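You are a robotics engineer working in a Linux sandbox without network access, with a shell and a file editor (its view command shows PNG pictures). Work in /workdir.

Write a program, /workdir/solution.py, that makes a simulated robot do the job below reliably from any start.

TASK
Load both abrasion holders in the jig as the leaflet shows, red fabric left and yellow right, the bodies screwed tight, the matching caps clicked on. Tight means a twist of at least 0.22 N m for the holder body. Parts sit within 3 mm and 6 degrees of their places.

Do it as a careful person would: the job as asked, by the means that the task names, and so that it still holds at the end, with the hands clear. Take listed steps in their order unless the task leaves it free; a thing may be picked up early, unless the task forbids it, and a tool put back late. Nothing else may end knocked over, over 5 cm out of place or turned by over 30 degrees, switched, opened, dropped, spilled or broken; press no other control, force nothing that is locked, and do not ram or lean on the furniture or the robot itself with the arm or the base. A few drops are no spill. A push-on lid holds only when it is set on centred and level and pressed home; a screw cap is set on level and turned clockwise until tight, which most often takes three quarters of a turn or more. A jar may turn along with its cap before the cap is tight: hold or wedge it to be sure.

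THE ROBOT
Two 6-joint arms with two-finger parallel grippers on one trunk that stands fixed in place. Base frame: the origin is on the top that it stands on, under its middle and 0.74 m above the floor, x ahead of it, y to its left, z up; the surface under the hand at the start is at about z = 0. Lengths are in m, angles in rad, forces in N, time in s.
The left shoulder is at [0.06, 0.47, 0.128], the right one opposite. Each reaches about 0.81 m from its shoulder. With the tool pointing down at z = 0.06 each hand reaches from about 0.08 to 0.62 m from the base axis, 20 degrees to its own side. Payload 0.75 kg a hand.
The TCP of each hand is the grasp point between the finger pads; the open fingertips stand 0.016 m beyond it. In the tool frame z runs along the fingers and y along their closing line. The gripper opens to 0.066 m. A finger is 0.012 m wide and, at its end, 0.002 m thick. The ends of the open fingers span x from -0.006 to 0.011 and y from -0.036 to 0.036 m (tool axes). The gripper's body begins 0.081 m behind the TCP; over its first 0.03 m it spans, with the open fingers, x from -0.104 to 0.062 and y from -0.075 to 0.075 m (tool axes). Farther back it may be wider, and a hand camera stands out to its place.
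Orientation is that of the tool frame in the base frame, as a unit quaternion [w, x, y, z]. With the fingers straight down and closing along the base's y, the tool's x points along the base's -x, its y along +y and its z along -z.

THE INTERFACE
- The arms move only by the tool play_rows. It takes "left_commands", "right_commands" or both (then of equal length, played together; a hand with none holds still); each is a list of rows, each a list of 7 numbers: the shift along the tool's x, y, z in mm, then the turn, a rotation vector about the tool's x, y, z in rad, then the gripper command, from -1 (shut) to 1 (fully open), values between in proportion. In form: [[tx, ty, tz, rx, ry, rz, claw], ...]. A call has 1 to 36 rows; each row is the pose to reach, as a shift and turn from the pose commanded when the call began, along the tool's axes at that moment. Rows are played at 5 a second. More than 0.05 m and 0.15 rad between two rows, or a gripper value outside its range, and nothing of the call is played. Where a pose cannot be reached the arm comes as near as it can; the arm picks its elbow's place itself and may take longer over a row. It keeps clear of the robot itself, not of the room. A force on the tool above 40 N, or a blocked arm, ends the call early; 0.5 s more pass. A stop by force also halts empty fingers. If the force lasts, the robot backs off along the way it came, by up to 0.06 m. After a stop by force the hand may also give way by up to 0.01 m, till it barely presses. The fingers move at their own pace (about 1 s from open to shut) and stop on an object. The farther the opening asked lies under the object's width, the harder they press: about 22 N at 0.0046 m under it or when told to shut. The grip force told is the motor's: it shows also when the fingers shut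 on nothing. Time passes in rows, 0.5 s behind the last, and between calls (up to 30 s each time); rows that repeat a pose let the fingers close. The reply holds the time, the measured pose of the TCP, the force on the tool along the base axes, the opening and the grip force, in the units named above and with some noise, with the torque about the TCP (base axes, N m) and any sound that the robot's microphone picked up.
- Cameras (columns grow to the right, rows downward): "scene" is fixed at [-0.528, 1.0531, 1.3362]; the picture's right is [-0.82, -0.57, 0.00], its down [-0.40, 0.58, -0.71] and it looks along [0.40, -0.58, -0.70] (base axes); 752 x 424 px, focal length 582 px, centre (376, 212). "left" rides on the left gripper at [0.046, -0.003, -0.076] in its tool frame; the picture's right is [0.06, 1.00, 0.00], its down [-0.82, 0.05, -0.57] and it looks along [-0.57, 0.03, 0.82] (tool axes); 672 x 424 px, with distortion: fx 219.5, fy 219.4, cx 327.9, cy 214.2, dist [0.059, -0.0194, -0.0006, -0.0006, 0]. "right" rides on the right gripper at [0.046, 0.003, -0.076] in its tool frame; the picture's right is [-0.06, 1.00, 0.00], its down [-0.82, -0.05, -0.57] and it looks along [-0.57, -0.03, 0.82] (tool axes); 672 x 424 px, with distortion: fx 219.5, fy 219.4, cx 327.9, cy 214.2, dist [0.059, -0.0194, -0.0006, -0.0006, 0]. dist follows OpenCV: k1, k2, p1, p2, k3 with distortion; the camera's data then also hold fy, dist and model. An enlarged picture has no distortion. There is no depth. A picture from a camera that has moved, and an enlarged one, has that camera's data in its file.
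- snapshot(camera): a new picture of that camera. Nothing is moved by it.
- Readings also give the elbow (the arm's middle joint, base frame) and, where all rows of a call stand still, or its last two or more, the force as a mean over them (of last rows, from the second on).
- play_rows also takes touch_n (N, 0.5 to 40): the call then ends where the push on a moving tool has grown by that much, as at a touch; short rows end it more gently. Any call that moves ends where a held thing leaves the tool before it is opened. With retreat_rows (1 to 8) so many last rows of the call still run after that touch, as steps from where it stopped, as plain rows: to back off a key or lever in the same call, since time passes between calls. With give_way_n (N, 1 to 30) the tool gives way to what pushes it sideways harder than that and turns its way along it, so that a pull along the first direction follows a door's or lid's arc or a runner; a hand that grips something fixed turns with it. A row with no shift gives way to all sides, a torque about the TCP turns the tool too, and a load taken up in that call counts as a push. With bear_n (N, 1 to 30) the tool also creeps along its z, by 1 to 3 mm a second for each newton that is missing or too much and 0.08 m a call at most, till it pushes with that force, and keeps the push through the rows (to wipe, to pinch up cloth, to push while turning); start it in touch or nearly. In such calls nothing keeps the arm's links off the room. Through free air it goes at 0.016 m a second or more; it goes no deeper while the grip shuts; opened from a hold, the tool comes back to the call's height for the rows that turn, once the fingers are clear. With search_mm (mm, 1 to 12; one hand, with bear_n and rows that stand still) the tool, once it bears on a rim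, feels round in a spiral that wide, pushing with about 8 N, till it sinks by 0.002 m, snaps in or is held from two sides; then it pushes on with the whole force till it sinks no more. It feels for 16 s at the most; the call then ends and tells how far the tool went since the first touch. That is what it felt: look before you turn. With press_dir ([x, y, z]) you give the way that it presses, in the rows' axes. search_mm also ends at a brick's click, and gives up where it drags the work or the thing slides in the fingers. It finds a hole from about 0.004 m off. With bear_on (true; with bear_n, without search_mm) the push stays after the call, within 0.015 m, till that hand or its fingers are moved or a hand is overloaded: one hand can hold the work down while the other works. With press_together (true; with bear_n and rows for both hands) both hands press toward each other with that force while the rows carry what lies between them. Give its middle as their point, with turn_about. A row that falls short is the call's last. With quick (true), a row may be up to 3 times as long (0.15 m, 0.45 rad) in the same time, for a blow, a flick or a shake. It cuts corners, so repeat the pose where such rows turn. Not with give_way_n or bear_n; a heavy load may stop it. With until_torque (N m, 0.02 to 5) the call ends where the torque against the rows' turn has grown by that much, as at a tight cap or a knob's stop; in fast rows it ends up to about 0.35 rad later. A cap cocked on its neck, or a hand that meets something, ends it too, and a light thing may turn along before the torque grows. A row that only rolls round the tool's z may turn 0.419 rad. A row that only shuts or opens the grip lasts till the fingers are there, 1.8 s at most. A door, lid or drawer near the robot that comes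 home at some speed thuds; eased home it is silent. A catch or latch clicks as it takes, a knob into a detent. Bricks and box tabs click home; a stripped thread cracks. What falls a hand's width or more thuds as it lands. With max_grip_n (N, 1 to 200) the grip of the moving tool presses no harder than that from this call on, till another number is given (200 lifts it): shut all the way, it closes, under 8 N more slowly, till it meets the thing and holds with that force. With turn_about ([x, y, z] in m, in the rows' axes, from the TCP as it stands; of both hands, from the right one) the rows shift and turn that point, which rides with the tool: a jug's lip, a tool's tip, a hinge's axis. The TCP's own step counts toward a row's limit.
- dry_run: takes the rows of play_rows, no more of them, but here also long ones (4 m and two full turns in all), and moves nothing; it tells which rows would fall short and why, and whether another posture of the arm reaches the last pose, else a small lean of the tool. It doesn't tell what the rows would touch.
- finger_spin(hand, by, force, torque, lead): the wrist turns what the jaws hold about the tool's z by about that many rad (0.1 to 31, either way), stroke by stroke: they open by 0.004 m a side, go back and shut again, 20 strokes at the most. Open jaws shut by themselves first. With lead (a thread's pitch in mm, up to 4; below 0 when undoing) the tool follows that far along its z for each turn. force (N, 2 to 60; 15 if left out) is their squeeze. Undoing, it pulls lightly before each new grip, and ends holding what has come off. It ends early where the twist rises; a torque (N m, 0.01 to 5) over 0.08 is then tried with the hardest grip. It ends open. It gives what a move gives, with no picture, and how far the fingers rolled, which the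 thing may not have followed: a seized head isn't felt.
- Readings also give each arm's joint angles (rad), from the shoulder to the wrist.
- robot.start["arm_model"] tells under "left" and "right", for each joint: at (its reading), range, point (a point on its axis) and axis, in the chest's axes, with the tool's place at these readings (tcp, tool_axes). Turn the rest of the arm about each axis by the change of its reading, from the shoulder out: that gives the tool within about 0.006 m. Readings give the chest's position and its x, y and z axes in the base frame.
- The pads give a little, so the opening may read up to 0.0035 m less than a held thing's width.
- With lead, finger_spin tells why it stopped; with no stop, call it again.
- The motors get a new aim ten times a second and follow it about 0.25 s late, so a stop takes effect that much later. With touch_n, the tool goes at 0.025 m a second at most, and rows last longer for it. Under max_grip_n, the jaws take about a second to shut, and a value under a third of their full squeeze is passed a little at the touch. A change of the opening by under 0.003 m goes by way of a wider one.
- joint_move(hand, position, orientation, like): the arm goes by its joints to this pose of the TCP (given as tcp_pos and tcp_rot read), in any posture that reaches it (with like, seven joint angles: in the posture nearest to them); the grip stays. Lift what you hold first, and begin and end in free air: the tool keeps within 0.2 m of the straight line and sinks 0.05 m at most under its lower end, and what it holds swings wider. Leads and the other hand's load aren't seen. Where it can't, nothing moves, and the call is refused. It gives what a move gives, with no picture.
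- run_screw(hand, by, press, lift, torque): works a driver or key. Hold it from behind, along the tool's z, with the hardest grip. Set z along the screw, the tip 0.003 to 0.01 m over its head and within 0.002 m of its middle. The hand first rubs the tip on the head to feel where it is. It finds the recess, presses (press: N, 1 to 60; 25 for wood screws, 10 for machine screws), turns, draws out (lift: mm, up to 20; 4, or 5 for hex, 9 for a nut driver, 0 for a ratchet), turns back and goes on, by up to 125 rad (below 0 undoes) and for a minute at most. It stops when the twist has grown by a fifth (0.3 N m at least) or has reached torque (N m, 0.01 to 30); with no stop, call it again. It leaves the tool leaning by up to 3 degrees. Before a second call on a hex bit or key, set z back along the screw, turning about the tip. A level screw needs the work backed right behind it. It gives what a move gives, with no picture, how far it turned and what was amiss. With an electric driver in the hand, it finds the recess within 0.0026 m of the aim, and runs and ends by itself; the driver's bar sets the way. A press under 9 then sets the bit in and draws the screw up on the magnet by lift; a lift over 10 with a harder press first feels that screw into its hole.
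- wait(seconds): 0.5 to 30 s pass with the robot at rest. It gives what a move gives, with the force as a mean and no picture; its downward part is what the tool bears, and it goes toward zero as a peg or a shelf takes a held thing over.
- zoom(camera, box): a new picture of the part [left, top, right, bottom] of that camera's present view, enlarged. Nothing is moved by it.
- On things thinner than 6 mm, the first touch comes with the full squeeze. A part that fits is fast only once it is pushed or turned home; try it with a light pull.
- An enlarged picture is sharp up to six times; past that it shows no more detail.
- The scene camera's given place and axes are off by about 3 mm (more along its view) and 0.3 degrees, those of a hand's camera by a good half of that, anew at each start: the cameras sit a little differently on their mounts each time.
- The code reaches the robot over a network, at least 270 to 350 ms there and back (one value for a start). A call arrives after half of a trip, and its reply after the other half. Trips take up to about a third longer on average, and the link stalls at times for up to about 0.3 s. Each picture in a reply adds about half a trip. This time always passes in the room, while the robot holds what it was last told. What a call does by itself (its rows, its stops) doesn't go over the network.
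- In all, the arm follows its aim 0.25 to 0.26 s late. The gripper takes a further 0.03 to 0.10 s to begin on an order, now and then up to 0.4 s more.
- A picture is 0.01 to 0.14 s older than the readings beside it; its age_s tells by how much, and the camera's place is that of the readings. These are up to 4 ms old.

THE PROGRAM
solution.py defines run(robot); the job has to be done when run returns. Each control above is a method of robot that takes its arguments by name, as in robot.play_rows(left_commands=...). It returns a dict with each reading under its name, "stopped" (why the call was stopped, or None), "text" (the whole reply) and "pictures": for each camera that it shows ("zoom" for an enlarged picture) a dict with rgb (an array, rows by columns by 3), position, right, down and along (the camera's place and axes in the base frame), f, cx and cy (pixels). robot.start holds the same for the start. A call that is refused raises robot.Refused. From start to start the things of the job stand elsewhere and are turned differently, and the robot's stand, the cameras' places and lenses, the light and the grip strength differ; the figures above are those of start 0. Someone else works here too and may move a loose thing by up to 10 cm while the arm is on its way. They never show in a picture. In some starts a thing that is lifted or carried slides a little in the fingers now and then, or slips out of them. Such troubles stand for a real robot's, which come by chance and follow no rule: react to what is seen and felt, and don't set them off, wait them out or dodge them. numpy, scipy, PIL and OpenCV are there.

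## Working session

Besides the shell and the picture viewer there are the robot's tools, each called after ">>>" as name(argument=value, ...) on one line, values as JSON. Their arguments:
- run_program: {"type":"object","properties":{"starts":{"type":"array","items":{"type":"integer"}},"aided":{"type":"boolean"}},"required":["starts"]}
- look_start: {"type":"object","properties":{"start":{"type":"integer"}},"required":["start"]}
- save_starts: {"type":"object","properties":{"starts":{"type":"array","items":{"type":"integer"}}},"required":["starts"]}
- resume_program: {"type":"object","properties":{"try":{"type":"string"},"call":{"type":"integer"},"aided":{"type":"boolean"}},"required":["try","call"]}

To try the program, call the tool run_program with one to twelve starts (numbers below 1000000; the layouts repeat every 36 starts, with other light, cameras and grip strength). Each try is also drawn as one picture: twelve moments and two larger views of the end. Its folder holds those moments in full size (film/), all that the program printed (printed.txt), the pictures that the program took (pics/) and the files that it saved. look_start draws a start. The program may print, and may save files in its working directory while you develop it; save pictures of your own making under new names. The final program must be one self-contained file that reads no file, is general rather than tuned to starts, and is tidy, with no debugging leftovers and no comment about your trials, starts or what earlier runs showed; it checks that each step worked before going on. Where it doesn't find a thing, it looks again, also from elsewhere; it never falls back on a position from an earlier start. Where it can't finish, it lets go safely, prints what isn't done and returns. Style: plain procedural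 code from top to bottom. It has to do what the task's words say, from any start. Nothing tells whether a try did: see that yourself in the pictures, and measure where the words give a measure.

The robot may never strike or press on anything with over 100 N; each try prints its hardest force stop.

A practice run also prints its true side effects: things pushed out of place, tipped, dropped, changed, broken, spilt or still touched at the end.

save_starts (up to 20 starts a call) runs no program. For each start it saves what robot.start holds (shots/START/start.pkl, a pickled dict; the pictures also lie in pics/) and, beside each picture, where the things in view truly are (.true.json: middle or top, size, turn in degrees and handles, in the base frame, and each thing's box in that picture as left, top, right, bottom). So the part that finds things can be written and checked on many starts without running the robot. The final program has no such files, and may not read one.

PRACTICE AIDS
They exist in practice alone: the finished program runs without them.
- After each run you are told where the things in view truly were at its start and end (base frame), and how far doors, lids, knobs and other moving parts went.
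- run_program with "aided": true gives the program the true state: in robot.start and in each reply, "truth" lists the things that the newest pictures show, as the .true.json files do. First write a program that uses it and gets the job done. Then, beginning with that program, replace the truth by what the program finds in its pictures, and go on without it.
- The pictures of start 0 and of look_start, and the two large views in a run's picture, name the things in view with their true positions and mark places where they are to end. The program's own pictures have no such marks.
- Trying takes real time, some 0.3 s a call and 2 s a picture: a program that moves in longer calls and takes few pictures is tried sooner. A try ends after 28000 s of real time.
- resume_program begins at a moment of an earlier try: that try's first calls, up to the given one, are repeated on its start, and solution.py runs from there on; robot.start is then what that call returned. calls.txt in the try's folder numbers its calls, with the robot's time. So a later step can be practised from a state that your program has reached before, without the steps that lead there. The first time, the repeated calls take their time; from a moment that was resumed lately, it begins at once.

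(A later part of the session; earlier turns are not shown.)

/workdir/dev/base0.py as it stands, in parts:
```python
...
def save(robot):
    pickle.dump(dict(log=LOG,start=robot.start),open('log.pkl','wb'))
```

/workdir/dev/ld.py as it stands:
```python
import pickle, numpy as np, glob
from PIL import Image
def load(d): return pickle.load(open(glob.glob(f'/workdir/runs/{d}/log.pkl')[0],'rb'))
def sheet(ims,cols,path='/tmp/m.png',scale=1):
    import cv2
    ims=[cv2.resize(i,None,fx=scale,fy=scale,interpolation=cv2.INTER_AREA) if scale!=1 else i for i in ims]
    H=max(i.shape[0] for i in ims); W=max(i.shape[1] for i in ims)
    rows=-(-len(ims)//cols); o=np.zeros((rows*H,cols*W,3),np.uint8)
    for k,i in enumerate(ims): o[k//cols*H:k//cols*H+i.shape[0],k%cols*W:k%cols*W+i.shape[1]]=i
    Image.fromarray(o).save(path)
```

```bash
cd /workdir/runs; for s in 0 12; do echo == $s; grep -v "settle\|jig fit\|trim\|disc " 015_start$s/notes.txt | sed -n '/checkpoint .* body/,/trouble/p' | cut -c1-170 | head -48; done
```

```text
== 0
== checkpoint 257 body t 548.4
pick left body [ 71.64 249.39  -1.84] yaw -1.57 room 67.74 t 508.8
   seen 257 body 0.75 [-0.41  0.36  1.37] [ 0. -0.  1.]
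   lower [ 0.09 -0.21  0.47]
   gripped body 51.1 22.4 [ 0.09 -0.01  0.09]
set in left body 1 yaw -0.88 t 571.3
   held 266 body 0.74 [ 0.98  0.24 -0.09  2.42 -0.    9.24] 0.77 [ 1.01  0.37 -0.09  2.14 -0.   15.52]
   held 269 body 0.73 [ 0.11  0.35  0.    2.65 -0.   -1.39] 0.74 [ 0.09  0.38  0.03  1.13  0.   -1.84]
   lined up [ 0.62 -0.25 -0.13]
   pressed [ 0.09  0.08 -0.86] [ 0.8 -4.1  9.7]
   stroke 4.8 None 0.07 [-0.42  0.03 -1.57]
   stroke 9.59 None 0.05 [-0.12  0.13 -0.87]
   stroke 14.39 None 0.08 [ 0.29 -0.17 -1.67]
   stroke 19.18 None 0.16 [ 0.68 -0.58 -1.76]
   reply 309 717.6 ['stopped in row 4 (left hand): the torque grew by the amount asked; the commanded pose is now the measured one']
   stroke 19.41 stopped in row 4 (left hand): the torque grew by the amount asked; the commanded pose is now the measured one -0.43 [-0.11 -0.67 -0.67]
   twist [-0.23  0.09  0.09  0.07  0.04  0.2   0.42]
   inspect 320 body 0.64 [-0.12 -0.52  0.    0.    0.   -0.  ] 0.67 [-0.51  0.12  1.44 10.49  3.92 -0.  ]
   truth [('holder body', [0.262, 0.01], [0.017, 0.058], 0)]
== checkpoint 323 body t 735.4
   anchor 737.5 [  0.2   -2.3    1.58  -1.14   0.56 -37.85] [-0.99 19.56  5.57 -1.58  0.3   5.52] []
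pick right body [  28.61 -262.24   -1.43] yaw 1.74 room 71.57 t 554.1
   seen 323 body 0.68 [-0.3   0.34  0.07] [0. 0. 1.]
   lower [-0.13  0.17  0.46]
   gripped body 51.0 22.0 [-0.03 -0.04  0.16]
set in right body -1 yaw 0.87 t 760.3
   held 332 body 0.72 [-0.87  0.26  0.04 -6.68  0.   20.64] 0.7 [ 0.18 -0.94 -0.12 -1.2  -0.    8.91]
   held 337 body 0.81 [ 0.44  0.1  -0.2   1.58 -0.    9.64] 0.81 [ 0.49  0.07 -0.2   1.83 -0.   10.32]
   held 341 body 0.8 [ 0.14  0.23 -0.09  0.22 -0.    0.78] 0.8 [ 0.13  0.25 -0.08  0.26 -0.    0.99]
   lined up [-0.36 -0.65  0.57]
   pressed [-0.06  0.81 -1.47] [0.5 1.8 4.2]
   reply 356 815.5 ['stopped in row 3 (right hand): the torque grew by the amount asked; the commanded pose is now the measured one']
   stroke 0.31 stopped in row 3 (right hand): the torque grew by the amount asked; the commanded pose is now the measured one 0.0 [-0.36  0.39 -1.  ]
   twist [-0.01 -0.11 -0.4  -0.43 -0.55 -0.54 -0.58 -0.51  0.02 -0.02 -0.02 -0.01  0.02 -0.04]
   stroke 5.1 None -0.06 [-1.66  0.37 -1.4 ]
   stroke 9.89 None -0.12 [-1.46  0.15 -1.92]
   stroke 14.68 None -0.09 [-0.75  0.46 -1.71]
   stroke 19.48 None 0.02 [-0.65  0.38 -1.  ]
   stroke 24.27 None -0.09 [-1.05  0.57 -1.51]
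   stroke 29.07 None -0.1 [-1.45  0.67 -0.41]
!! trouble the body does not get tight
== 12
== checkpoint 243 body t 505.2
pick left body [441.11 139.21  -1.16] yaw 1.92 room -2.64 t 470.4
   seen 243 body 0.76 [ 0.06 -0.29 -1.49] [-0. -0.  1.]
   lower [ 0.39 -0.15  0.08]
   gripped body 51.4 23.2 [ 0.72  1.05 -0.78]
set in left body 1 yaw -0.88 t 529.9
   held 252 body 0.77 [-1.21  0.54  0.12 -3.08  0.    6.89] 0.79 [-1.18  0.62  0.11 -2.37  0.   10.81]
   held 255 body 0.78 [ 0.05  0.29  0.01 -0.81 -0.    2.06] 0.79 [ 0.05  0.34  0.01 -0.33 -0.    4.24]
   held 260 body 0.78 [ 0.05  0.28 -0.    1.74 -0.    4.4 ] 0.78 [ 0.05  0.28 -0.    1.72 -0.    4.73]
   lined up [ 0.04  0.04 -1.03]
   pressed [-0.56 -0.24 -1.1 ] [ 1.  -4.6 12.2]
   stroke 4.8 None -0.02 [-0.57 -0.45 -2.29]
   stroke 9.6 None 0.06 [-0.97 -0.05 -2.08]
   stroke 14.39 None 0.07 [-0.88 -0.43 -1.23]
   reply 291 655.7 ['stopped in row 36 (left hand): the torque grew by the amount asked; the commanded pose is now the measured one']
   stroke 19.14 stopped in row 36 (left hand): the torque grew by the amount asked; the commanded pose is now the measured one -0.06 [-0.57 -0.38 -2.15]
   twist [0.07 0.23 0.3  0.33 0.38 0.38 0.4  0.47]
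   inspect 303 body 0.74 [-0.46 -0.3   0.    0.    0.   -0.  ] 0.75 [-1.04  0.26  1.37  7.01  9.58 -0.  ]
   truth [('holder body', [0.262, 0.01], [0.017, 0.058], 0)]
== checkpoint 306 body t 675.6
   anchor 677.7 [ 1.04 -1.18  1.33 -1.9  -0.48  0.96] [ 0.43 20.87  4.23 -1.02 -2.36  0.83] []
pick right body [ 135.33 -170.41   -0.74] yaw 1.39 room 41.94 t 511.1
   seen 306 body 0.68 [-0.85 -1.05  0.6 ] [0. 0. 1.]
   lower [0.33 0.26 0.2 ]
   gripped body 50.6 23.3 [ 0.4  -0.05 -0.8 ]
set in right body -1 yaw 0.87 t 700.4
   held 314 body 0.75 [ 0.57  0.01 -0.17 -0.74 -0.   11.9 ] 0.75 [ 0.57  0.02 -0.16 -1.26 -0.   12.54]
   held 321 body 0.74 [ 0.14  0.05  0.01 -4.14  0.    0.63] 0.75 [ 0.13  0.07  0.01 -4.08  0.    1.8 ]
   lined up [-0.13  0.27 -0.47]
   pressed [ 0.33  0.06 -0.47] [-1.4 -0.3 10.6]
   reply 332 739.8 ['stopped in row 3 (right hand): the torque grew by the amount asked; the commanded pose is now the measured one']
   stroke 0.12 stopped in row 3 (right hand): the torque grew by the amount asked; the commanded pose is now the measured one -0.02 [ 0.92 -0.19 -0.03]
   twist [-0.03 -0.06 -0.11 -0.07 -0.15 -0.43 -0.39 -0.44 -0.38 -0.38 -0.38 -0.3  -0.34 -0.22]
   reply 354 770.4 ['stopped in row 2 (right hand): the torque grew by the amount asked; the commanded pose is now the measured one']
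   stroke 0.14 stopped in row 2 (right hand): the torque grew by the amount asked; the commanded pose is now the measured one 0.01 [ 1.01 -0.87 -2.1 ]
   twist [-0.02 -0.01 -0.05 -0.09 -0.07 -0.08 -0.29 -0.43 -0.46 -0.47 -0.49 -0.46 -0.44 -0.43]
   reply 377 803.6 ['stopped in row 2 (right hand): the torque grew by the amount asked; the commanded pose is now the measured one']
   stroke 0.16 stopped in row 2 (right hand): the torque grew by the amount asked; the commanded pose is now the measured one 0.01 [ 1.12  0.02 -1.03]
   twist [-0.07 -0.06 -0.02 -0.04 -0.35 -0.48 -0.43 -0.47 -0.5  -0.42 -0.41 -0.37 -0.4  -0.34]
   reply 399 834.4 ['stopped in row 3 (right hand): the torque grew by the amount asked; the commanded pose is now the measured one']
   stroke 0.22 stopped in row 3 (right hand): the torque grew by the amount asked; the commanded pose is now the measured one 0.02 [ 1.19 -0.71 -0.95]
   twist [-0.04 -0.09 -0.06 -0.06 -0.07 -0.05 -0.1  -0.28 -0.43 -0.39 -0.41 -0.4  -0.38 -0.36]
   reply 421 865.3 ['stopped in row 2 (right hand): the torque grew by the amount asked; the commanded pose is now the measured one']
   stroke 0.24 stopped in row 2 (right hand): the torque grew by the amount asked; the commanded pose is now the measured one 0.0 [ 1.13 -0.4  -1.54]
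   twist [ 0.   -0.04 -0.04 -0.1  -0.08 -0.1  -0.24 -0.46 -0.48 -0.48 -0.48 -0.41 -0.41 -0.37]
   reply 442 894.0 ['stopped in row 2 (right hand): the torque grew by the amount asked; the commanded pose is now the measured one']
   stroke 0.27 stopped in row 2 (right hand): the torque grew by the amount asked; the commanded pose is now the measured one 0.02 [ 0.95  1.7  -0.47]
   twist [-0.07 -0.05  0.   -0.12 -0.22 -0.51 -0.61  0.   -0.03 -0.01  0.03  0.03 -0.02  0.01]
```

```bash
cd /workdir/runs; f(){ grep -v "jig fit\|trim\|disc \|   cal\|mount" 015_start$1/notes.txt; }; f 2 | sed -n '4,40p' | cut -c1-200 | head -34; echo ==3; f 3 | grep -v settle | sed -n '15,50p' | cut -c1-160; echo ==7;  f 7 | grep -v settle | sed -n '14,24p' | cut -c1-160
```

```text
survey 16 [('red cap', 241, -237, 4.0), ('yellow cap', 122, 123, 3.5), ('body', 221, 181, 3.2), ('insert', 161, 9, 2.7), ('body', 380, -539, 2.5), ('insert', 286, -435, 2.2), ('weight', 316, 325, 2.0)
== checkpoint 44 nut t 76.7
pick left nut [367.14 211.81   0.63] yaw -0.7 room 35.03 t 76.7
   settle 0 [-0.52 -0.11 -1.41] [-0.28  6.1  -3.61  3.07  5.83  0.27] [0. 0. 0. 0. 0. 0.]
   seen 43 nut 0.67 [-1.55  0.68  0.16] [-0.  0.  1.]
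   settle 0 [-0.85  0.23  0.14] [ 1.6   0.21 -0.94 -1.23  5.49  3.19] [-0.14  3.05 -1.8   1.54  2.91  0.14]
   settle 0 [-0.28  0.6   1.25] [-0.03 -3.91  0.92 -1.47  3.24  2.47] [ 0.66  3.16 -2.27  0.92  5.66  1.73]
   lower [-0.02  0.59  0.71]
   gripped nut 42.9 33.4 [0.29 0.57 0.42]
set in left nut 1 yaw -1.68 t 107.8
   settle 0 [-1.23 -0.7  -3.92] [ 3.09 11.13 -7.54 -1.56  3.79  4.67] [ 0.66  3.16 -2.27  0.92  5.66  1.73]
   settle 1 [ 1.13 -0.16  0.26] [-3.94  0.13 -1.15  5.93 -1.37 -9.19] [ 3.75 14.29 -9.81 -0.64  9.44  6.41]
   held 52 nut 0.65 [  0.52   0.04  -0.21  10.4    7.79 -12.9 ] 0.66 [  0.57   0.01  -0.25   9.29   7.77 -15.08]
   settle 0 [-0.65  1.34 -0.17] [ 0.9  -3.54  7.22 -1.61 -0.66  4.78] [  1.78  14.35 -10.38   2.32   8.76   1.81]
   settle 1 [-0.43  0.8   0.89] [-1.59 -9.03 13.76  4.53 -8.64 -1.53] [ 2.23 12.58 -6.77  1.52  8.43  4.2 ]
   settle 2 [ 1.13 -0.77 -1.67] [ -1.65   8.77 -10.81   0.53   4.04  -4.06] [1.43 8.07 0.11 3.78 4.11 3.44]
   settle 3 [-1.35  0.85 -0.17] [ 2.39 -2.37  5.03 -1.64  0.49  7.73] [ -0.22  16.84 -10.7    4.32   8.16  -0.62]
   settle 4 [-2.15  2.98 -1.62] [ 2.61 -7.26 19.19 -1.91 -4.54 -1.63] [ 0.98 15.66 -8.18  3.5   8.4   3.24]
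   settle 5 [ 2.56 -2.15  3.78] [-4.4  -2.29 -8.7   3.44 -1.1   1.03] [ 3.59  8.39 11.    1.58  3.86  1.61]
!! trouble the left arm does not come to rest where it is sent
set down left nut [ 155. -100.    0.] yaw -0.53 t 131.6
   settle 0 [-0.68 -0.12 -4.98] [  0.9   17.06 -16.19   0.89  10.23  -2.8 ] [-0.81  6.1   2.31  5.02  2.76  2.64]
   settle 1 [-0.77 -0.85  0.43] [ 3.29 -3.73  5.73 -5.14 -8.13  4.24] [  0.09  23.16 -13.89   5.9   13.    -0.16]
   held 62 nut 0.61 [-0.25  0.59 -0.13  1.69 11.17  0.57] 0.61 [-0.38  0.93 -0.1   3.47 16.4  -5.57]
   settle 0 [0.84 0.92 2.22] [ -1.41 -14.73  20.88  -0.69 -12.91  -3.92] [  1.73  21.29 -11.02   3.33   8.93   1.96]
   down [1.45 0.43 0.36]
survey 16 [('yellow cap', 121, 123, 3.5), ('nut', 156, -101, 3.1), ('insert', 161, 9, 2.7), ('body', 380, -539, 2.5), ('red cap', 241, -237, 2.0), ('weight', 316, 325, 2.0), ('insert', 286, -435, 1.4)
pick right nut [ 156.41 -101.86   -0.88] yaw 1.39 room 35.23 t 186.7
   settle 0 [-1.12  1.37 -0.83] [ 2.29  8.06 -8.76  2.84  7.02 -0.21] [0. 0. 0. 0. 0. 0.]
   seen 85 nut 0.72 [0.32 1.58 1.63] [ 0. -0.  1.]
   settle 0 [-0.58  0.23  0.02] [ 1.51  1.35 -2.17  0.19  2.86  7.4 ] [ 1.14  4.03 -4.38  1.42  3.51 -0.11]
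   settle 0 [-0.1  -0.91 -0.96] [-0.03  0.31  3.37 -0.57 -1.8  -0.08] [ 1.9   4.7  -5.47  1.51  4.94  3.59]
   lower [-0.05 -0.33 -0.16]
   gripped nut 42.9 32.5 [-0.14 -0.25 -1.05]
==3
   pressed [-0.64 -0.74  0.6 ] [-1.5  0.6  9.3]
   inspect 70 nut 0.7 [-0.2   0.2   0.    0.    0.    3.64] 0.69 [-0.38  0.05 -0.3  -5.85 26.78  0.06]
   truth [('ring nut', [0.262, 0.01], [0.008, 0.022], 0)]
== checkpoint 73 nut t 149.6
pick right nut [  49.4  -131.41   -2.33] yaw 0.35 room 11.87 t 70.5
   seen 73 nut 0.65 [ 0.62 -1.77  0.95] [-0. -0.  1.]
   lower [ 0.3  -0.76  1.45]
   gripped nut 42.7 32.9 [ 0.82 -0.47  1.03]
set in right nut -1 yaw 2.03 t 176.6
   reply 81 180.1 ['stopped in row 13 (right hand): the held thing left the tool; the commanded pose is now the measured one']
!! trouble the right arm was stopped (stopped in row 13 (right hand): the held thing left the tool; the commanded pose is now the measured one)
   anchor 184.9 [-5.82  0.45 -4.5   3.37  4.28 -7.03] [ 2.85 10.26 14.56 -0.98 -3.52  2.08] []
survey 16 [('weight', 147, -82, 3.8), ('nut', 108, -124, 2.8), ('weight', 414, -343, 2.0), ('insert', 299, -284, 1.9), ('insert', 306, 279, 2.0), ('body', 109, 
pick right nut [ 108.15 -124.96   -0.17] yaw 1.22 room 15.37 t 204.8
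   seen 102 nut 0.73 [-0.11 -0.66  0.87] [-0. -0.  1.]
   lower [ 0.29 -0.22  0.85]
   gripped nut 43.0 32.7 [0.72 0.06 0.43]
set in right nut -1 yaw 1.49 t 251.9
   reply 109 255.3 ['stopped in row 13 (right hand): the held thing left the tool; the commanded pose is now the measured one']
!! trouble the right arm was stopped (stopped in row 13 (right hand): the held thing left the tool; the commanded pose is now the measured one)
   anchor 260.4 [-1.39 -1.69  1.17  3.16 -2.77  2.  ] [-0.83 23.5   7.02  0.64 -2.47 -1.52] []
survey 16 [('weight', 148, -82, 3.9), ('weight', 414, -343, 2.1), ('insert', 306, 279, 2.0), ('insert', 299, -284, 1.9), ('body', 109, 219, 2.0), ('yellow cap',
pick right nut [ 194.53 -117.83   -0.14] yaw -0.0 room 9.03 t 280.3
   seen 130 nut 0.57 [-1.72 -1.86  0.91] [-0.  0.  1.]
   lower [0.14 0.48 0.24]
   gripped nut 49.3 32.1 [ 0.24 -0.13 -1.13]
!! trouble the right hand does not hold the nut
survey 16 [('weight', 148, -82, 4.0), ('weight', 414, -343, 2.0), ('yellow cap', 272, 222, 2.0), ('insert', 299, -284, 1.9), ('body', 109, 220, 2.0), ('insert',
pick right nut [ 189.97 -118.54   -0.04] yaw -0.18 room 8.96 t 346.3
   seen 156 nut 0.58 [-1.74 -0.93 -0.15] [0. 0. 1.]
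   lower [ 0.16 -0.57 -0.59]
   gripped nut 49.1 32.6 [ 0.38 -0.29 -1.4 ]
!! trouble the right hand does not hold the nut
==7
   pressed [0.34 0.44 0.5 ] [-1.2 -0.5 13.5]
   inspect 61 nut 0.68 [ 0.32 -0.08  0.   -0.    0.   -1.58] 0.67 [ 0.28  0.3   1.04 -1.66 19.72 -6.33]
   truth [('ring nut', [0.212, 0.06], [0.008, 0.022], 0)]
== checkpoint 64 nut t 134.9
pick right nut [111.78  20.33  -2.53] yaw 0.35 room 14.06 t 62.2
   seen 64 nut 0.65 [ 1.02 -2.04  1.46] [0. 0. 1.]
   lower [ 0.82 -0.15 -0.01]
   gripped nut 42.7 31.8 [ 0.95 -0.14 -0.49]
set in right nut -1 yaw 2.05 t 162.8
   held 73 nut 0.75 [  0.71   0.73   0.55 -10.96 -34.54 -16.33] 0.72 [  0.45   1.4    0.46  -0.58 -15.06  -9.38]
   reply 77 177.9 ['stopped in row 6 (right hand): the held thing left the tool; the commanded pose is now the measured one']
```

```bash
cd /workdir/runs; grep -v "jig fit\|trim\|disc \|   cal\|mount" 015_start2/notes.txt | sed -n '38,48p' | cut -c1-200; cd ../dev; python - <<'E'
from off import *
np.set_printoptions(suppress=True,precision=3,linewidth=200)
for r,ii in(('015_start3',(80,108)),('015_start7',(76,)),('014_start11',(51,))):
    L=load(r)['log']
    for i in ii:
        e=L[i]; print(r,i,e['n'],e['r']['t'],e['pose'][0],e['r']['right_grip_width'],e['r']['right_force'])
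    print([(i,[ (t['centre'],t['tilt']) for t in e['truth'] if t['name']=='ring nut'][-1]) for i,e in enumerate(L) if e['kind']=='pic' and i in(73,102,130,156,85)])
L=load('015_start7')['log']; print([i for i,e in enumerate(L) if e['kind']=='pic' and 70<i<100])
E
python show.py 015_start3 130 156 full plain; cp /tmp/m.png /tmp/a.png; python show.py 015_start7 72 82 84 86 full plain; python -c "
from PIL import Image
a=Image.open('/tmp/a.png');b=Image.open('/tmp/m.png');c=Image.new('RGB',(a.width,a.height+b.height));c.paste(a,(0,0));c.paste(b,(0,a.height));c.save('/tmp/m.png')"
```

```text
set in right nut 1 yaw -1.76 t 214.3
   tight route -8.0
!! trouble the right arm finds no free way
set down right nut [ 155. -100.    0.] yaw 1.39 t 214.3
   settle 0 [-0.38  0.64 -0.83] [ 2.19  2.98 -1.24 -1.9  -1.46  8.17] [ 1.9   4.7  -5.47  1.51  4.94  3.59]
   held 93 nut 0.58 [  0.1    0.93   0.22 -17.79   1.73   7.27] 0.58 [ -0.01   1.44   0.23 -16.13  -2.74  -1.97]
   settle 0 [-0.74 -0.64  0.31] [ 0.12 -4.19  5.26  3.25 -3.83 -5.13] [ 2.99  6.19 -6.09  0.56  4.21  7.68]
   down [-0.64  0.22  0.13]
survey 16 [('yellow cap', 123, 123, 3.5), ('nut', 151, -101, 3.0), ('insert', 162, 9, 2.7), ('body', 380, -539, 2.5), ('red cap', 241, -237, 2.0), ('weight', 316, 325, 2.0), ('insert', 286, -436, 1.4)
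pick right nut [ 151.65 -101.66   -1.05] yaw 1.39 room 39.91 t 247.1
   settle 0 [ 0.8  -0.15  0.89] [-3.09 -0.04 -3.31  2.16  5.54 -2.44] [ 3.05  4.1  -3.45  2.19  2.3   5.11]
015_start3 80 26 180.1 [ 0.17  -0.119  0.071] 0.0002 [2.8, 7.6, 1.0]
015_start3 108 18 255.3 [ 0.262 -0.105  0.067] 0.0001 [0.8, -0.7, -0.4]
[(73, ([0.05, -0.114, 0.007], 0)), (102, ([0.108, -0.107, 0.007], 0)), (130, ([0.193, -0.1, 0.012], 10)), (156, ([0.188, -0.1, 0.011], 9))]
015_start7 76 7 177.9 [ 0.217 -0.021  0.045] 0.0001 [-0.8, -4.5, -3.5]
[(73, ([0.212, -0.042, 0.032], 2)), (130, ([0.203, -0.048, 0.02], 0)), (156, ([0.203, -0.048, 0.02], 0))]
014_start11 51 21 112.9 [ 0.202 -0.103  0.066] 0.0001 [3.7, 8.5, -1.1]
[(85, ([0.192, -0.471, 0.007], 0)), (130, ([0.141, -0.493, 0.007], 0)), (156, ([0.141, -0.493, 0.007], 0))]
[72, 73, 80, 82, 84, 86, 89, 91, 93, 95, 97, 99]
```

View /tmp/m.png

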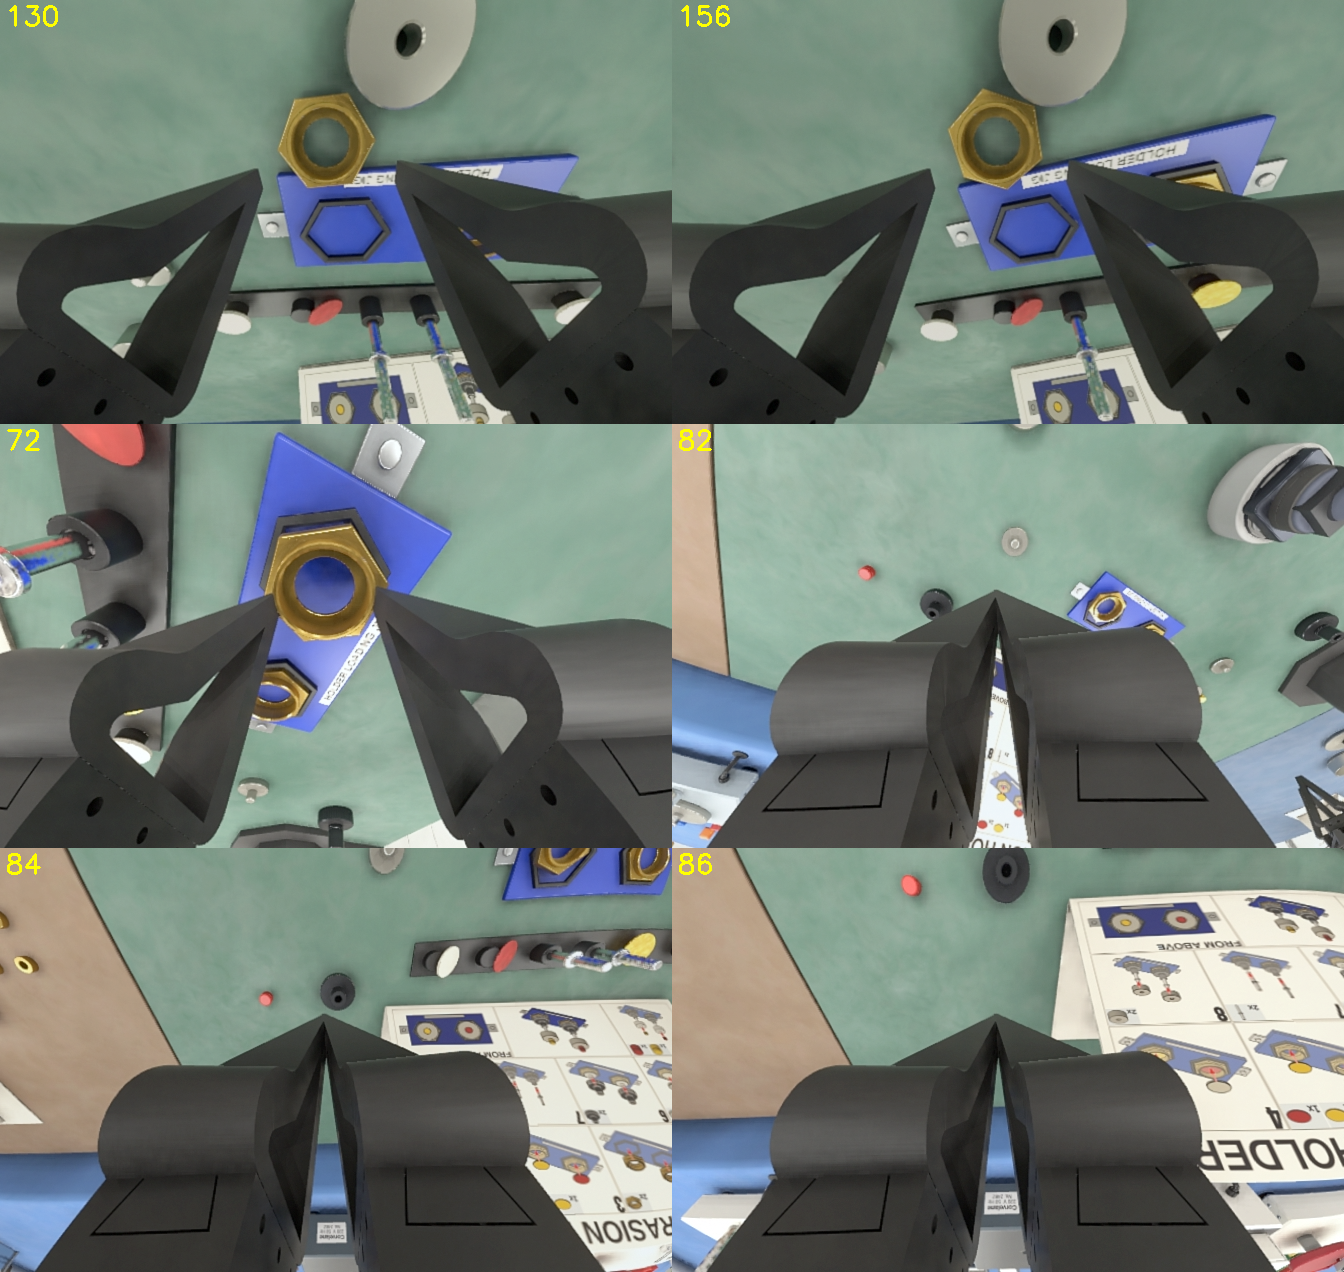

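```bash
cd /workdir; wc -l dev/*.py; cat dev/p1.py
```

```text
    36 dev/base0.py
    17 dev/build.py
    46 dev/cal1.py
    12 dev/cal2.py
    20 dev/cal3.py
    35 dev/cal4.py
    18 dev/dbg.py
    22 dev/e1.py
    31 dev/e2.py
    23 dev/e3.py
    38 dev/e4.py
    23 dev/e5.py
    17 dev/e5run.py
     7 dev/e6.py
    27 dev/e6run.py
     7 dev/e7.py
    29 dev/e7run.py
    27 dev/e8run.py
    42 dev/fing.py
    39 dev/fing2.py
    29 dev/kin0.py
    24 dev/lay.py
    10 dev/ld.py
    27 dev/off.py
   293 dev/p1.py
   278 dev/p2a.py
   177 dev/p2b.py
   219 dev/p2c.py
   229 dev/p3a.py
   494 dev/p3b.py
    28 dev/prof.py
    35 dev/secfit.py
    21 dev/show.py
    16 dev/t1.py
     6 dev/t2.py
    13 dev/t3.py
    15 dev/t4.py
    23 dev/t5.py
    11 dev/t6.py
    25 dev/t7.py
    25 dev/t8.py
    12 dev/v1.py
    59 dev/vis0.py
  2585 total
"""Load two abrasion holders in the jig, in the order of the leaflet.

Each arm first calibrates its joint offsets by looking at the jig. All parts are then found,
gripped, measured in the fingers, set in and checked with the hand cameras.
Lengths are in metres; poses are true poses of the TCP unless they are called "read".
"""
from types import SimpleNamespace

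import cv2
import numpy as np
from scipy.spatial.transform import Rotation
import pickle, time  #dbg
np.set_printoptions(suppress=True, linewidth=250)  #dbg
LOG = []  #dbg
TEXT = []  #dbg
def note(*a): TEXT.append(' '.join(str(np.round(x, 2)) if isinstance(x, (np.ndarray, float, np.floating)) else str(x) for x in a))  #dbg
def dump(robot, full=True): full and pickle.dump(dict(log=LOG, start={k: v for k, v in robot.start.items() if k != "pictures"}), open("log.pkl", "wb")); open('notes.txt', 'w').write('\n'.join(TEXT) + '\n')  #dbg

UP = np.array([0.0, 0.0, 1.0])
JOINTS = [0, 1, 3, 4, 5, 6]     # the joints of the arm model that move
TIP = 0.0154                    # fingertips beyond the TCP
OPEN = 0.066                    # widest opening
REACH = 0.594                   # farthest that the wrist is sent from the shoulder
# Calibration: joint offsets, shoulder and elbow flex, shift of the base, turn of the camera mount,
# shift of the camera mount. These are the spreads expected of them.
CALIBRATION_SPREAD = np.array([0.06, 0.02, 0.02, 0.08, 0.05, 0.05, 0.02, 0.01, 0.03, 0.03, 0.002,
                               0.003, 0.003, 0.003, 0.0005, 0.0005, 0.0005])
# Joint offsets from which a pose is approached, so that friction always holds the joints back alike.
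RUN_UP = np.array([0.008, -0.02, -0.035, 0.02, 0.045, 0.06])


class Trouble(Exception):
    """A step did not work."""


# ---------------------------------------------------------------- kinematics

def turn(vector):
    return cv2.Rodrigues(np.asarray(vector, float))[0]


def turn_vector(matrix):
    return Rotation.from_matrix(matrix).as_rotvec()


def unit(v):
    return v / (np.linalg.norm(v, axis=-1, keepdims=True) + 1e-12)


def wrap(angle, period=2 * np.pi):
    return (angle + period / 2) % period - period / 2


def downward(yaw):
    """Tool axes with the fingers straight down and the camera looking toward the heading yaw."""
    return turn(UP * yaw) @ np.diag([-1.0, 1.0, -1.0])


def heading(R):
    return np.arctan2(-R[0, 1], R[1, 1])


def forward(hand, q):
    """Pose of the TCP, Jacobian and joint places for joint angles q."""
    R, t = np.eye(3), np.zeros(3)
    axes, points = np.zeros((6, 3)), np.zeros((6, 3))
    for i in range(6):
        axes[i], points[i] = R @ hand.axes[i], R @ hand.points[i] + t
        R = R @ turn(hand.axes[i] * (q[i] - hand.zero[i]))
        t = points[i] - R @ hand.points[i]
    p = R @ hand.tcp + t
    return p, R @ hand.tool, np.vstack([np.cross(axes, p - points).T, axes.T]), points


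def inverse(hand, p, R, q):
    for _ in range(40):
        at, axes, jacobian, _ = forward(hand, q)
        error = np.r_[p - at, turn_vector(R @ axes.T)]
        if np.abs(error).max() < 1e-5:
            return q
        step = np.linalg.solve(jacobian.T @ jacobian + 1e-6 * np.eye(6), jacobian.T @ error)
        q = q + step * min(1.0, 0.3 / np.abs(step).max())
    raise Trouble("a pose is out of reach")


def levers(hand, q):
    """How far the wrist stands out from the shoulder and from the elbow."""
    points = forward(hand, q)[3]
    return np.linalg.norm((points[4] - points[1])[:2]), np.linalg.norm((points[4] - points[2])[:2])


def joint_errors(hand, q):
    shoulder, elbow = levers(hand, q)
    errors = hand.calibration[:6].copy()
    errors[1:3] += hand.calibration[6:8] * [shoulder - 0.45, elbow - 0.28]
    return errors


def true_pose(hand, q):
    p, R = forward(hand, q + joint_errors(hand, q))[:2]
    return p + hand.calibration[8:11] + hand.trim, R


def joints_for(hand, p, R, near):
    """Read joint angles at which the tool truly has this pose."""
    q = inverse(hand, p - hand.calibration[8:11] - hand.trim, R, near)
    return q - joint_errors(hand, q)


def shoulder(hand):
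    return (hand.points[1] + hand.calibration[8:11])[:2]


def ceiling(hand, p):
    """The highest that the TCP gets over p with the fingers straight down."""
    out = np.linalg.norm(p[:2] - shoulder(hand))
    return hand.points[1][2] - hand.wrist_length + np.sqrt(max(REACH ** 2 - out ** 2, 0))


def bearing(hand, p):
    x, y = p[:2] - shoulder(hand)
    return np.arctan2(y, x)


def can_stand(hand, p, yaw):
    return (p[2] <= ceiling(hand, p) and np.linalg.norm(p[:2] - shoulder(hand)) > 0.1
            and abs(yaw) < 3.0 and abs(yaw - bearing(hand, p)) < 2.7)


# ---------------------------------------------------------------- moving

def new_hand(robot, name):
    model = robot.start["arm_model"][name]
    chest = np.array(robot.start["chest position"])
    hand = SimpleNamespace(
        robot=robot, name=name, side=1 if name == "left" else -1,
        zero=np.array(model["at"])[JOINTS], axes=unit(np.array(model["axis"])[JOINTS]),
        points=np.array(model["point"])[JOINTS] + chest, tcp=np.array(model["tcp"]) + chest,
        tool=Rotation.from_matrix(np.array(model["tool_axes"]).T).as_matrix(),
        calibration=np.zeros(len(CALIBRATION_SPREAD)), trim=np.zeros(3), views=[],
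        lag=np.zeros(6), lifting=False, adrift=True, opening=OPEN, load=None, held=None, heard="")
    hand.wrist_length = np.linalg.norm(hand.tcp - hand.points[4])
    take_reading(hand, robot.start)
    hand.command = hand.q.copy()
    hand.aim = hand.q.copy()
    seen = robot.start["pictures"][name]
    p, R = forward(hand, hand.q)[:2]
    hand.mount = R.T @ (seen["position"] - p)
    hand.mount_axes = R.T @ picture_axes(seen)
    hand.mount_shift = np.zeros(3)
    hand.lens = lens(seen)
    return hand


def lens(picture):
    return dict(focus=np.array([picture["f"], picture.get("fy", picture["f"])]), size=picture["rgb"].shape[1::-1],
                centre=np.array([picture["cx"], picture["cy"]]), dist=picture.get("dist", np.zeros(5)))


def picture_axes(picture):
    return Rotation.from_matrix(np.array([picture["right"], picture["down"], picture["along"]]).T).as_matrix()


def take_reading(hand, reply):
    w, x, y, z = reply[hand.name + "_tcp_rot"]
    hand.q = inverse(hand, np.array(reply[hand.name + "_tcp_pos"]), Rotation.from_quat([x, y, z, w]).as_matrix(),
                     np.array(reply[hand.name + "_joint angles"])[JOINTS])
    hand.width = reply[hand.name + "_grip_width"]
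    hand.torque = reply[hand.name + "_torque"][2]
    hand.heard += "".join(line for line in reply.get("text", "").splitlines() if line.startswith("heard"))
    hand.reply = reply  #dbg


def pose(hand):
    return true_pose(hand, hand.q)


def rows_for(hand, commands):
    p0, R0 = forward(hand, hand.command)[:2]
    claw = float(np.clip(2 * hand.opening / OPEN - 1, -1, 1))
    poses = [forward(hand, q)[:2] for q in commands]
    return [[*(R0.T @ (p - p0) * 1000).tolist(), *turn_vector(R0.T @ R).tolist(), claw] for p, R in poses]


def play(hand, commands, **options):
    """Play joint commands as rows. Returns why the call was stopped, or None."""
    for first in range(0, len(commands), 36):
        part = commands[first:first + 36]
        reply = hand.robot.play_rows(**{hand.name + "_commands": rows_for(hand, part)}, **options)
        take_reading(hand, reply)
        hand.command = part[-1]
        LOG.append(dict(kind='move', h=hand.name, cmd=part[-1], aim=hand.aim, q=hand.q, pose=pose(hand), r={k: v for k, v in reply.items() if k.startswith(hand.name) or k == 't'}, n=len(part)))  #dbg
        extra = [l for l in reply['text'].split('\n') if not l.startswith(('t:', 'left', 'right', 'chest', 'truth'))]  #dbg
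        if extra: note('   reply', len(LOG), reply['t'], extra)  #dbg
        if reply["stopped"]:
            hand.command, hand.aim, hand.lifting, hand.adrift = hand.q.copy(), hand.q.copy(), False, True
            return reply["stopped"]
    return None


def anchor(hand):
    """Rows count from the commanded pose, which is known only roughly after a stop: set it anew, in free air."""
    if hand.adrift:
        p, R = forward(hand, hand.command)[:2]
        x, y, z, w = Rotation.from_matrix(R).as_quat().tolist()
        reply = hand.robot.joint_move(hand=hand.name, position=p.tolist(), orientation=[w, x, y, z],
                                      like=np.insert(hand.command, 2, 0).tolist())
        before = hand.q  #dbg
        take_reading(hand, reply)
        note('   anchor', reply['t'], (hand.q - before) * 1000, (hand.q - hand.command) * 1000, [l for l in reply['text'].split('\n') if not l.startswith(('t:', 'left', 'right', 'chest', 'truth'))])  #dbg
        hand.adrift = False


def drive(hand, aims):
    """Take the joints through aims, which nothing should stop."""
    stopped = play(hand, commands_for(hand, aims))
    if stopped:
        raise Trouble(f"the {hand.name} arm was stopped ({stopped})")


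def commands_for(hand, aims):
    """Commands that take the joints through aims despite their friction, in rows of allowed length."""
    commands, last = [], hand.command
    for aim in aims:
        if abs(aim[1] - hand.aim[1]) > 0.002:
            hand.lifting = aim[1] < hand.aim[1]
        hand.aim = aim
        command = aim - hand.lag
        if hand.lifting:
            command[1] -= 0.008 + 0.065 * levers(hand, aim)[0]
        (p0, R0), (p1, R1) = forward(hand, last)[:2], forward(hand, command)[:2]
        steps = int(max(np.linalg.norm(p1 - p0) / 0.047, np.linalg.norm(turn_vector(R0.T @ R1)) / 0.146)) + 1
        commands += [last + (command - last) * (i + 1) / steps for i in range(steps)]
        last = command
    return commands


def line(p0, R0, p1, R1, step):
    """Poses along a straight move, without its beginning. The heading never wraps round."""
    roll = heading(R1) - heading(R0)
    rest = turn_vector(R1 @ R0.T @ turn(-UP * roll))
    count = int(max(np.linalg.norm(p1 - p0) / step, (abs(roll) + np.linalg.norm(rest)) / 0.135)) + 1
    return [(p0 + (p1 - p0) * s, turn(rest * s) @ turn(UP * roll * s) @ R0) for s in np.arange(1, count + 1) / count]


def aims_for(hand, poses):
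    aims = [hand.aim]
    for p, R in poses:
        aims.append(joints_for(hand, p, R, aims[-1]))
    return aims[1:]


def aimed_pose(hand):
    return true_pose(hand, hand.aim)


def move(hand, p, R, step=0.03):
    """Move the tool in a straight line."""
    aims = aims_for(hand, line(*aimed_pose(hand), p, R, step))
    drive(hand, aims + aims[-1:] * 2)


def settle(hand, p, R, across, tries=6, lead=(), point=np.zeros(3)):
    """Approach a pose again and again, learning the joints' lag, until this point of the tool rests in its place.

    The aims in lead are passed through first.
    """
    for attempt in range(tries):
        aims = list(lead) if attempt == 0 else []
        goal = joints_for(hand, p, R, (aims or [hand.aim])[-1])
        drive(hand, aims + [goal + RUN_UP * share for share in (1, 1, 0.65, 0.35, 0.12, 0, 0)])
        at, axes = pose(hand)
        error, twist = at + axes @ point - p - R @ point, turn_vector(axes @ R.T)
        note('   settle', attempt, error * 1000, (hand.q - goal) * 1000, hand.lag * 1000)  #dbg
        if np.linalg.norm(error) > 0.03:
            hand.command, hand.aim, hand.lag, hand.adrift = hand.q.copy(), hand.q.copy(), np.zeros(6), True
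            raise Trouble(f"the {hand.name} arm fell short")
        limit = across * (1 + 0.15 * attempt)
        done = (np.linalg.norm(error[:2]) < limit and abs(error[2]) < limit + 0.0005
                and np.linalg.norm(twist[:2]) < 0.006 + 10 * limit and abs(twist[2]) < 0.01 + 15 * limit)
        if done and across < 0.002:
            return
        hand.lag = hand.lag + (hand.q - goal) * (1.0 if np.linalg.norm(error) > 0.002 else 0.5)
        if done:
            return
    if np.linalg.norm(error) > 0.002 + 2 * across:
        raise Trouble(f"the {hand.name} arm does not come to rest where it is sent")


def set_opening(hand, opening):
    hand.opening = opening
    if play(hand, [hand.command] * 2):
        raise Trouble(f"the {hand.name} hand was stopped")
```

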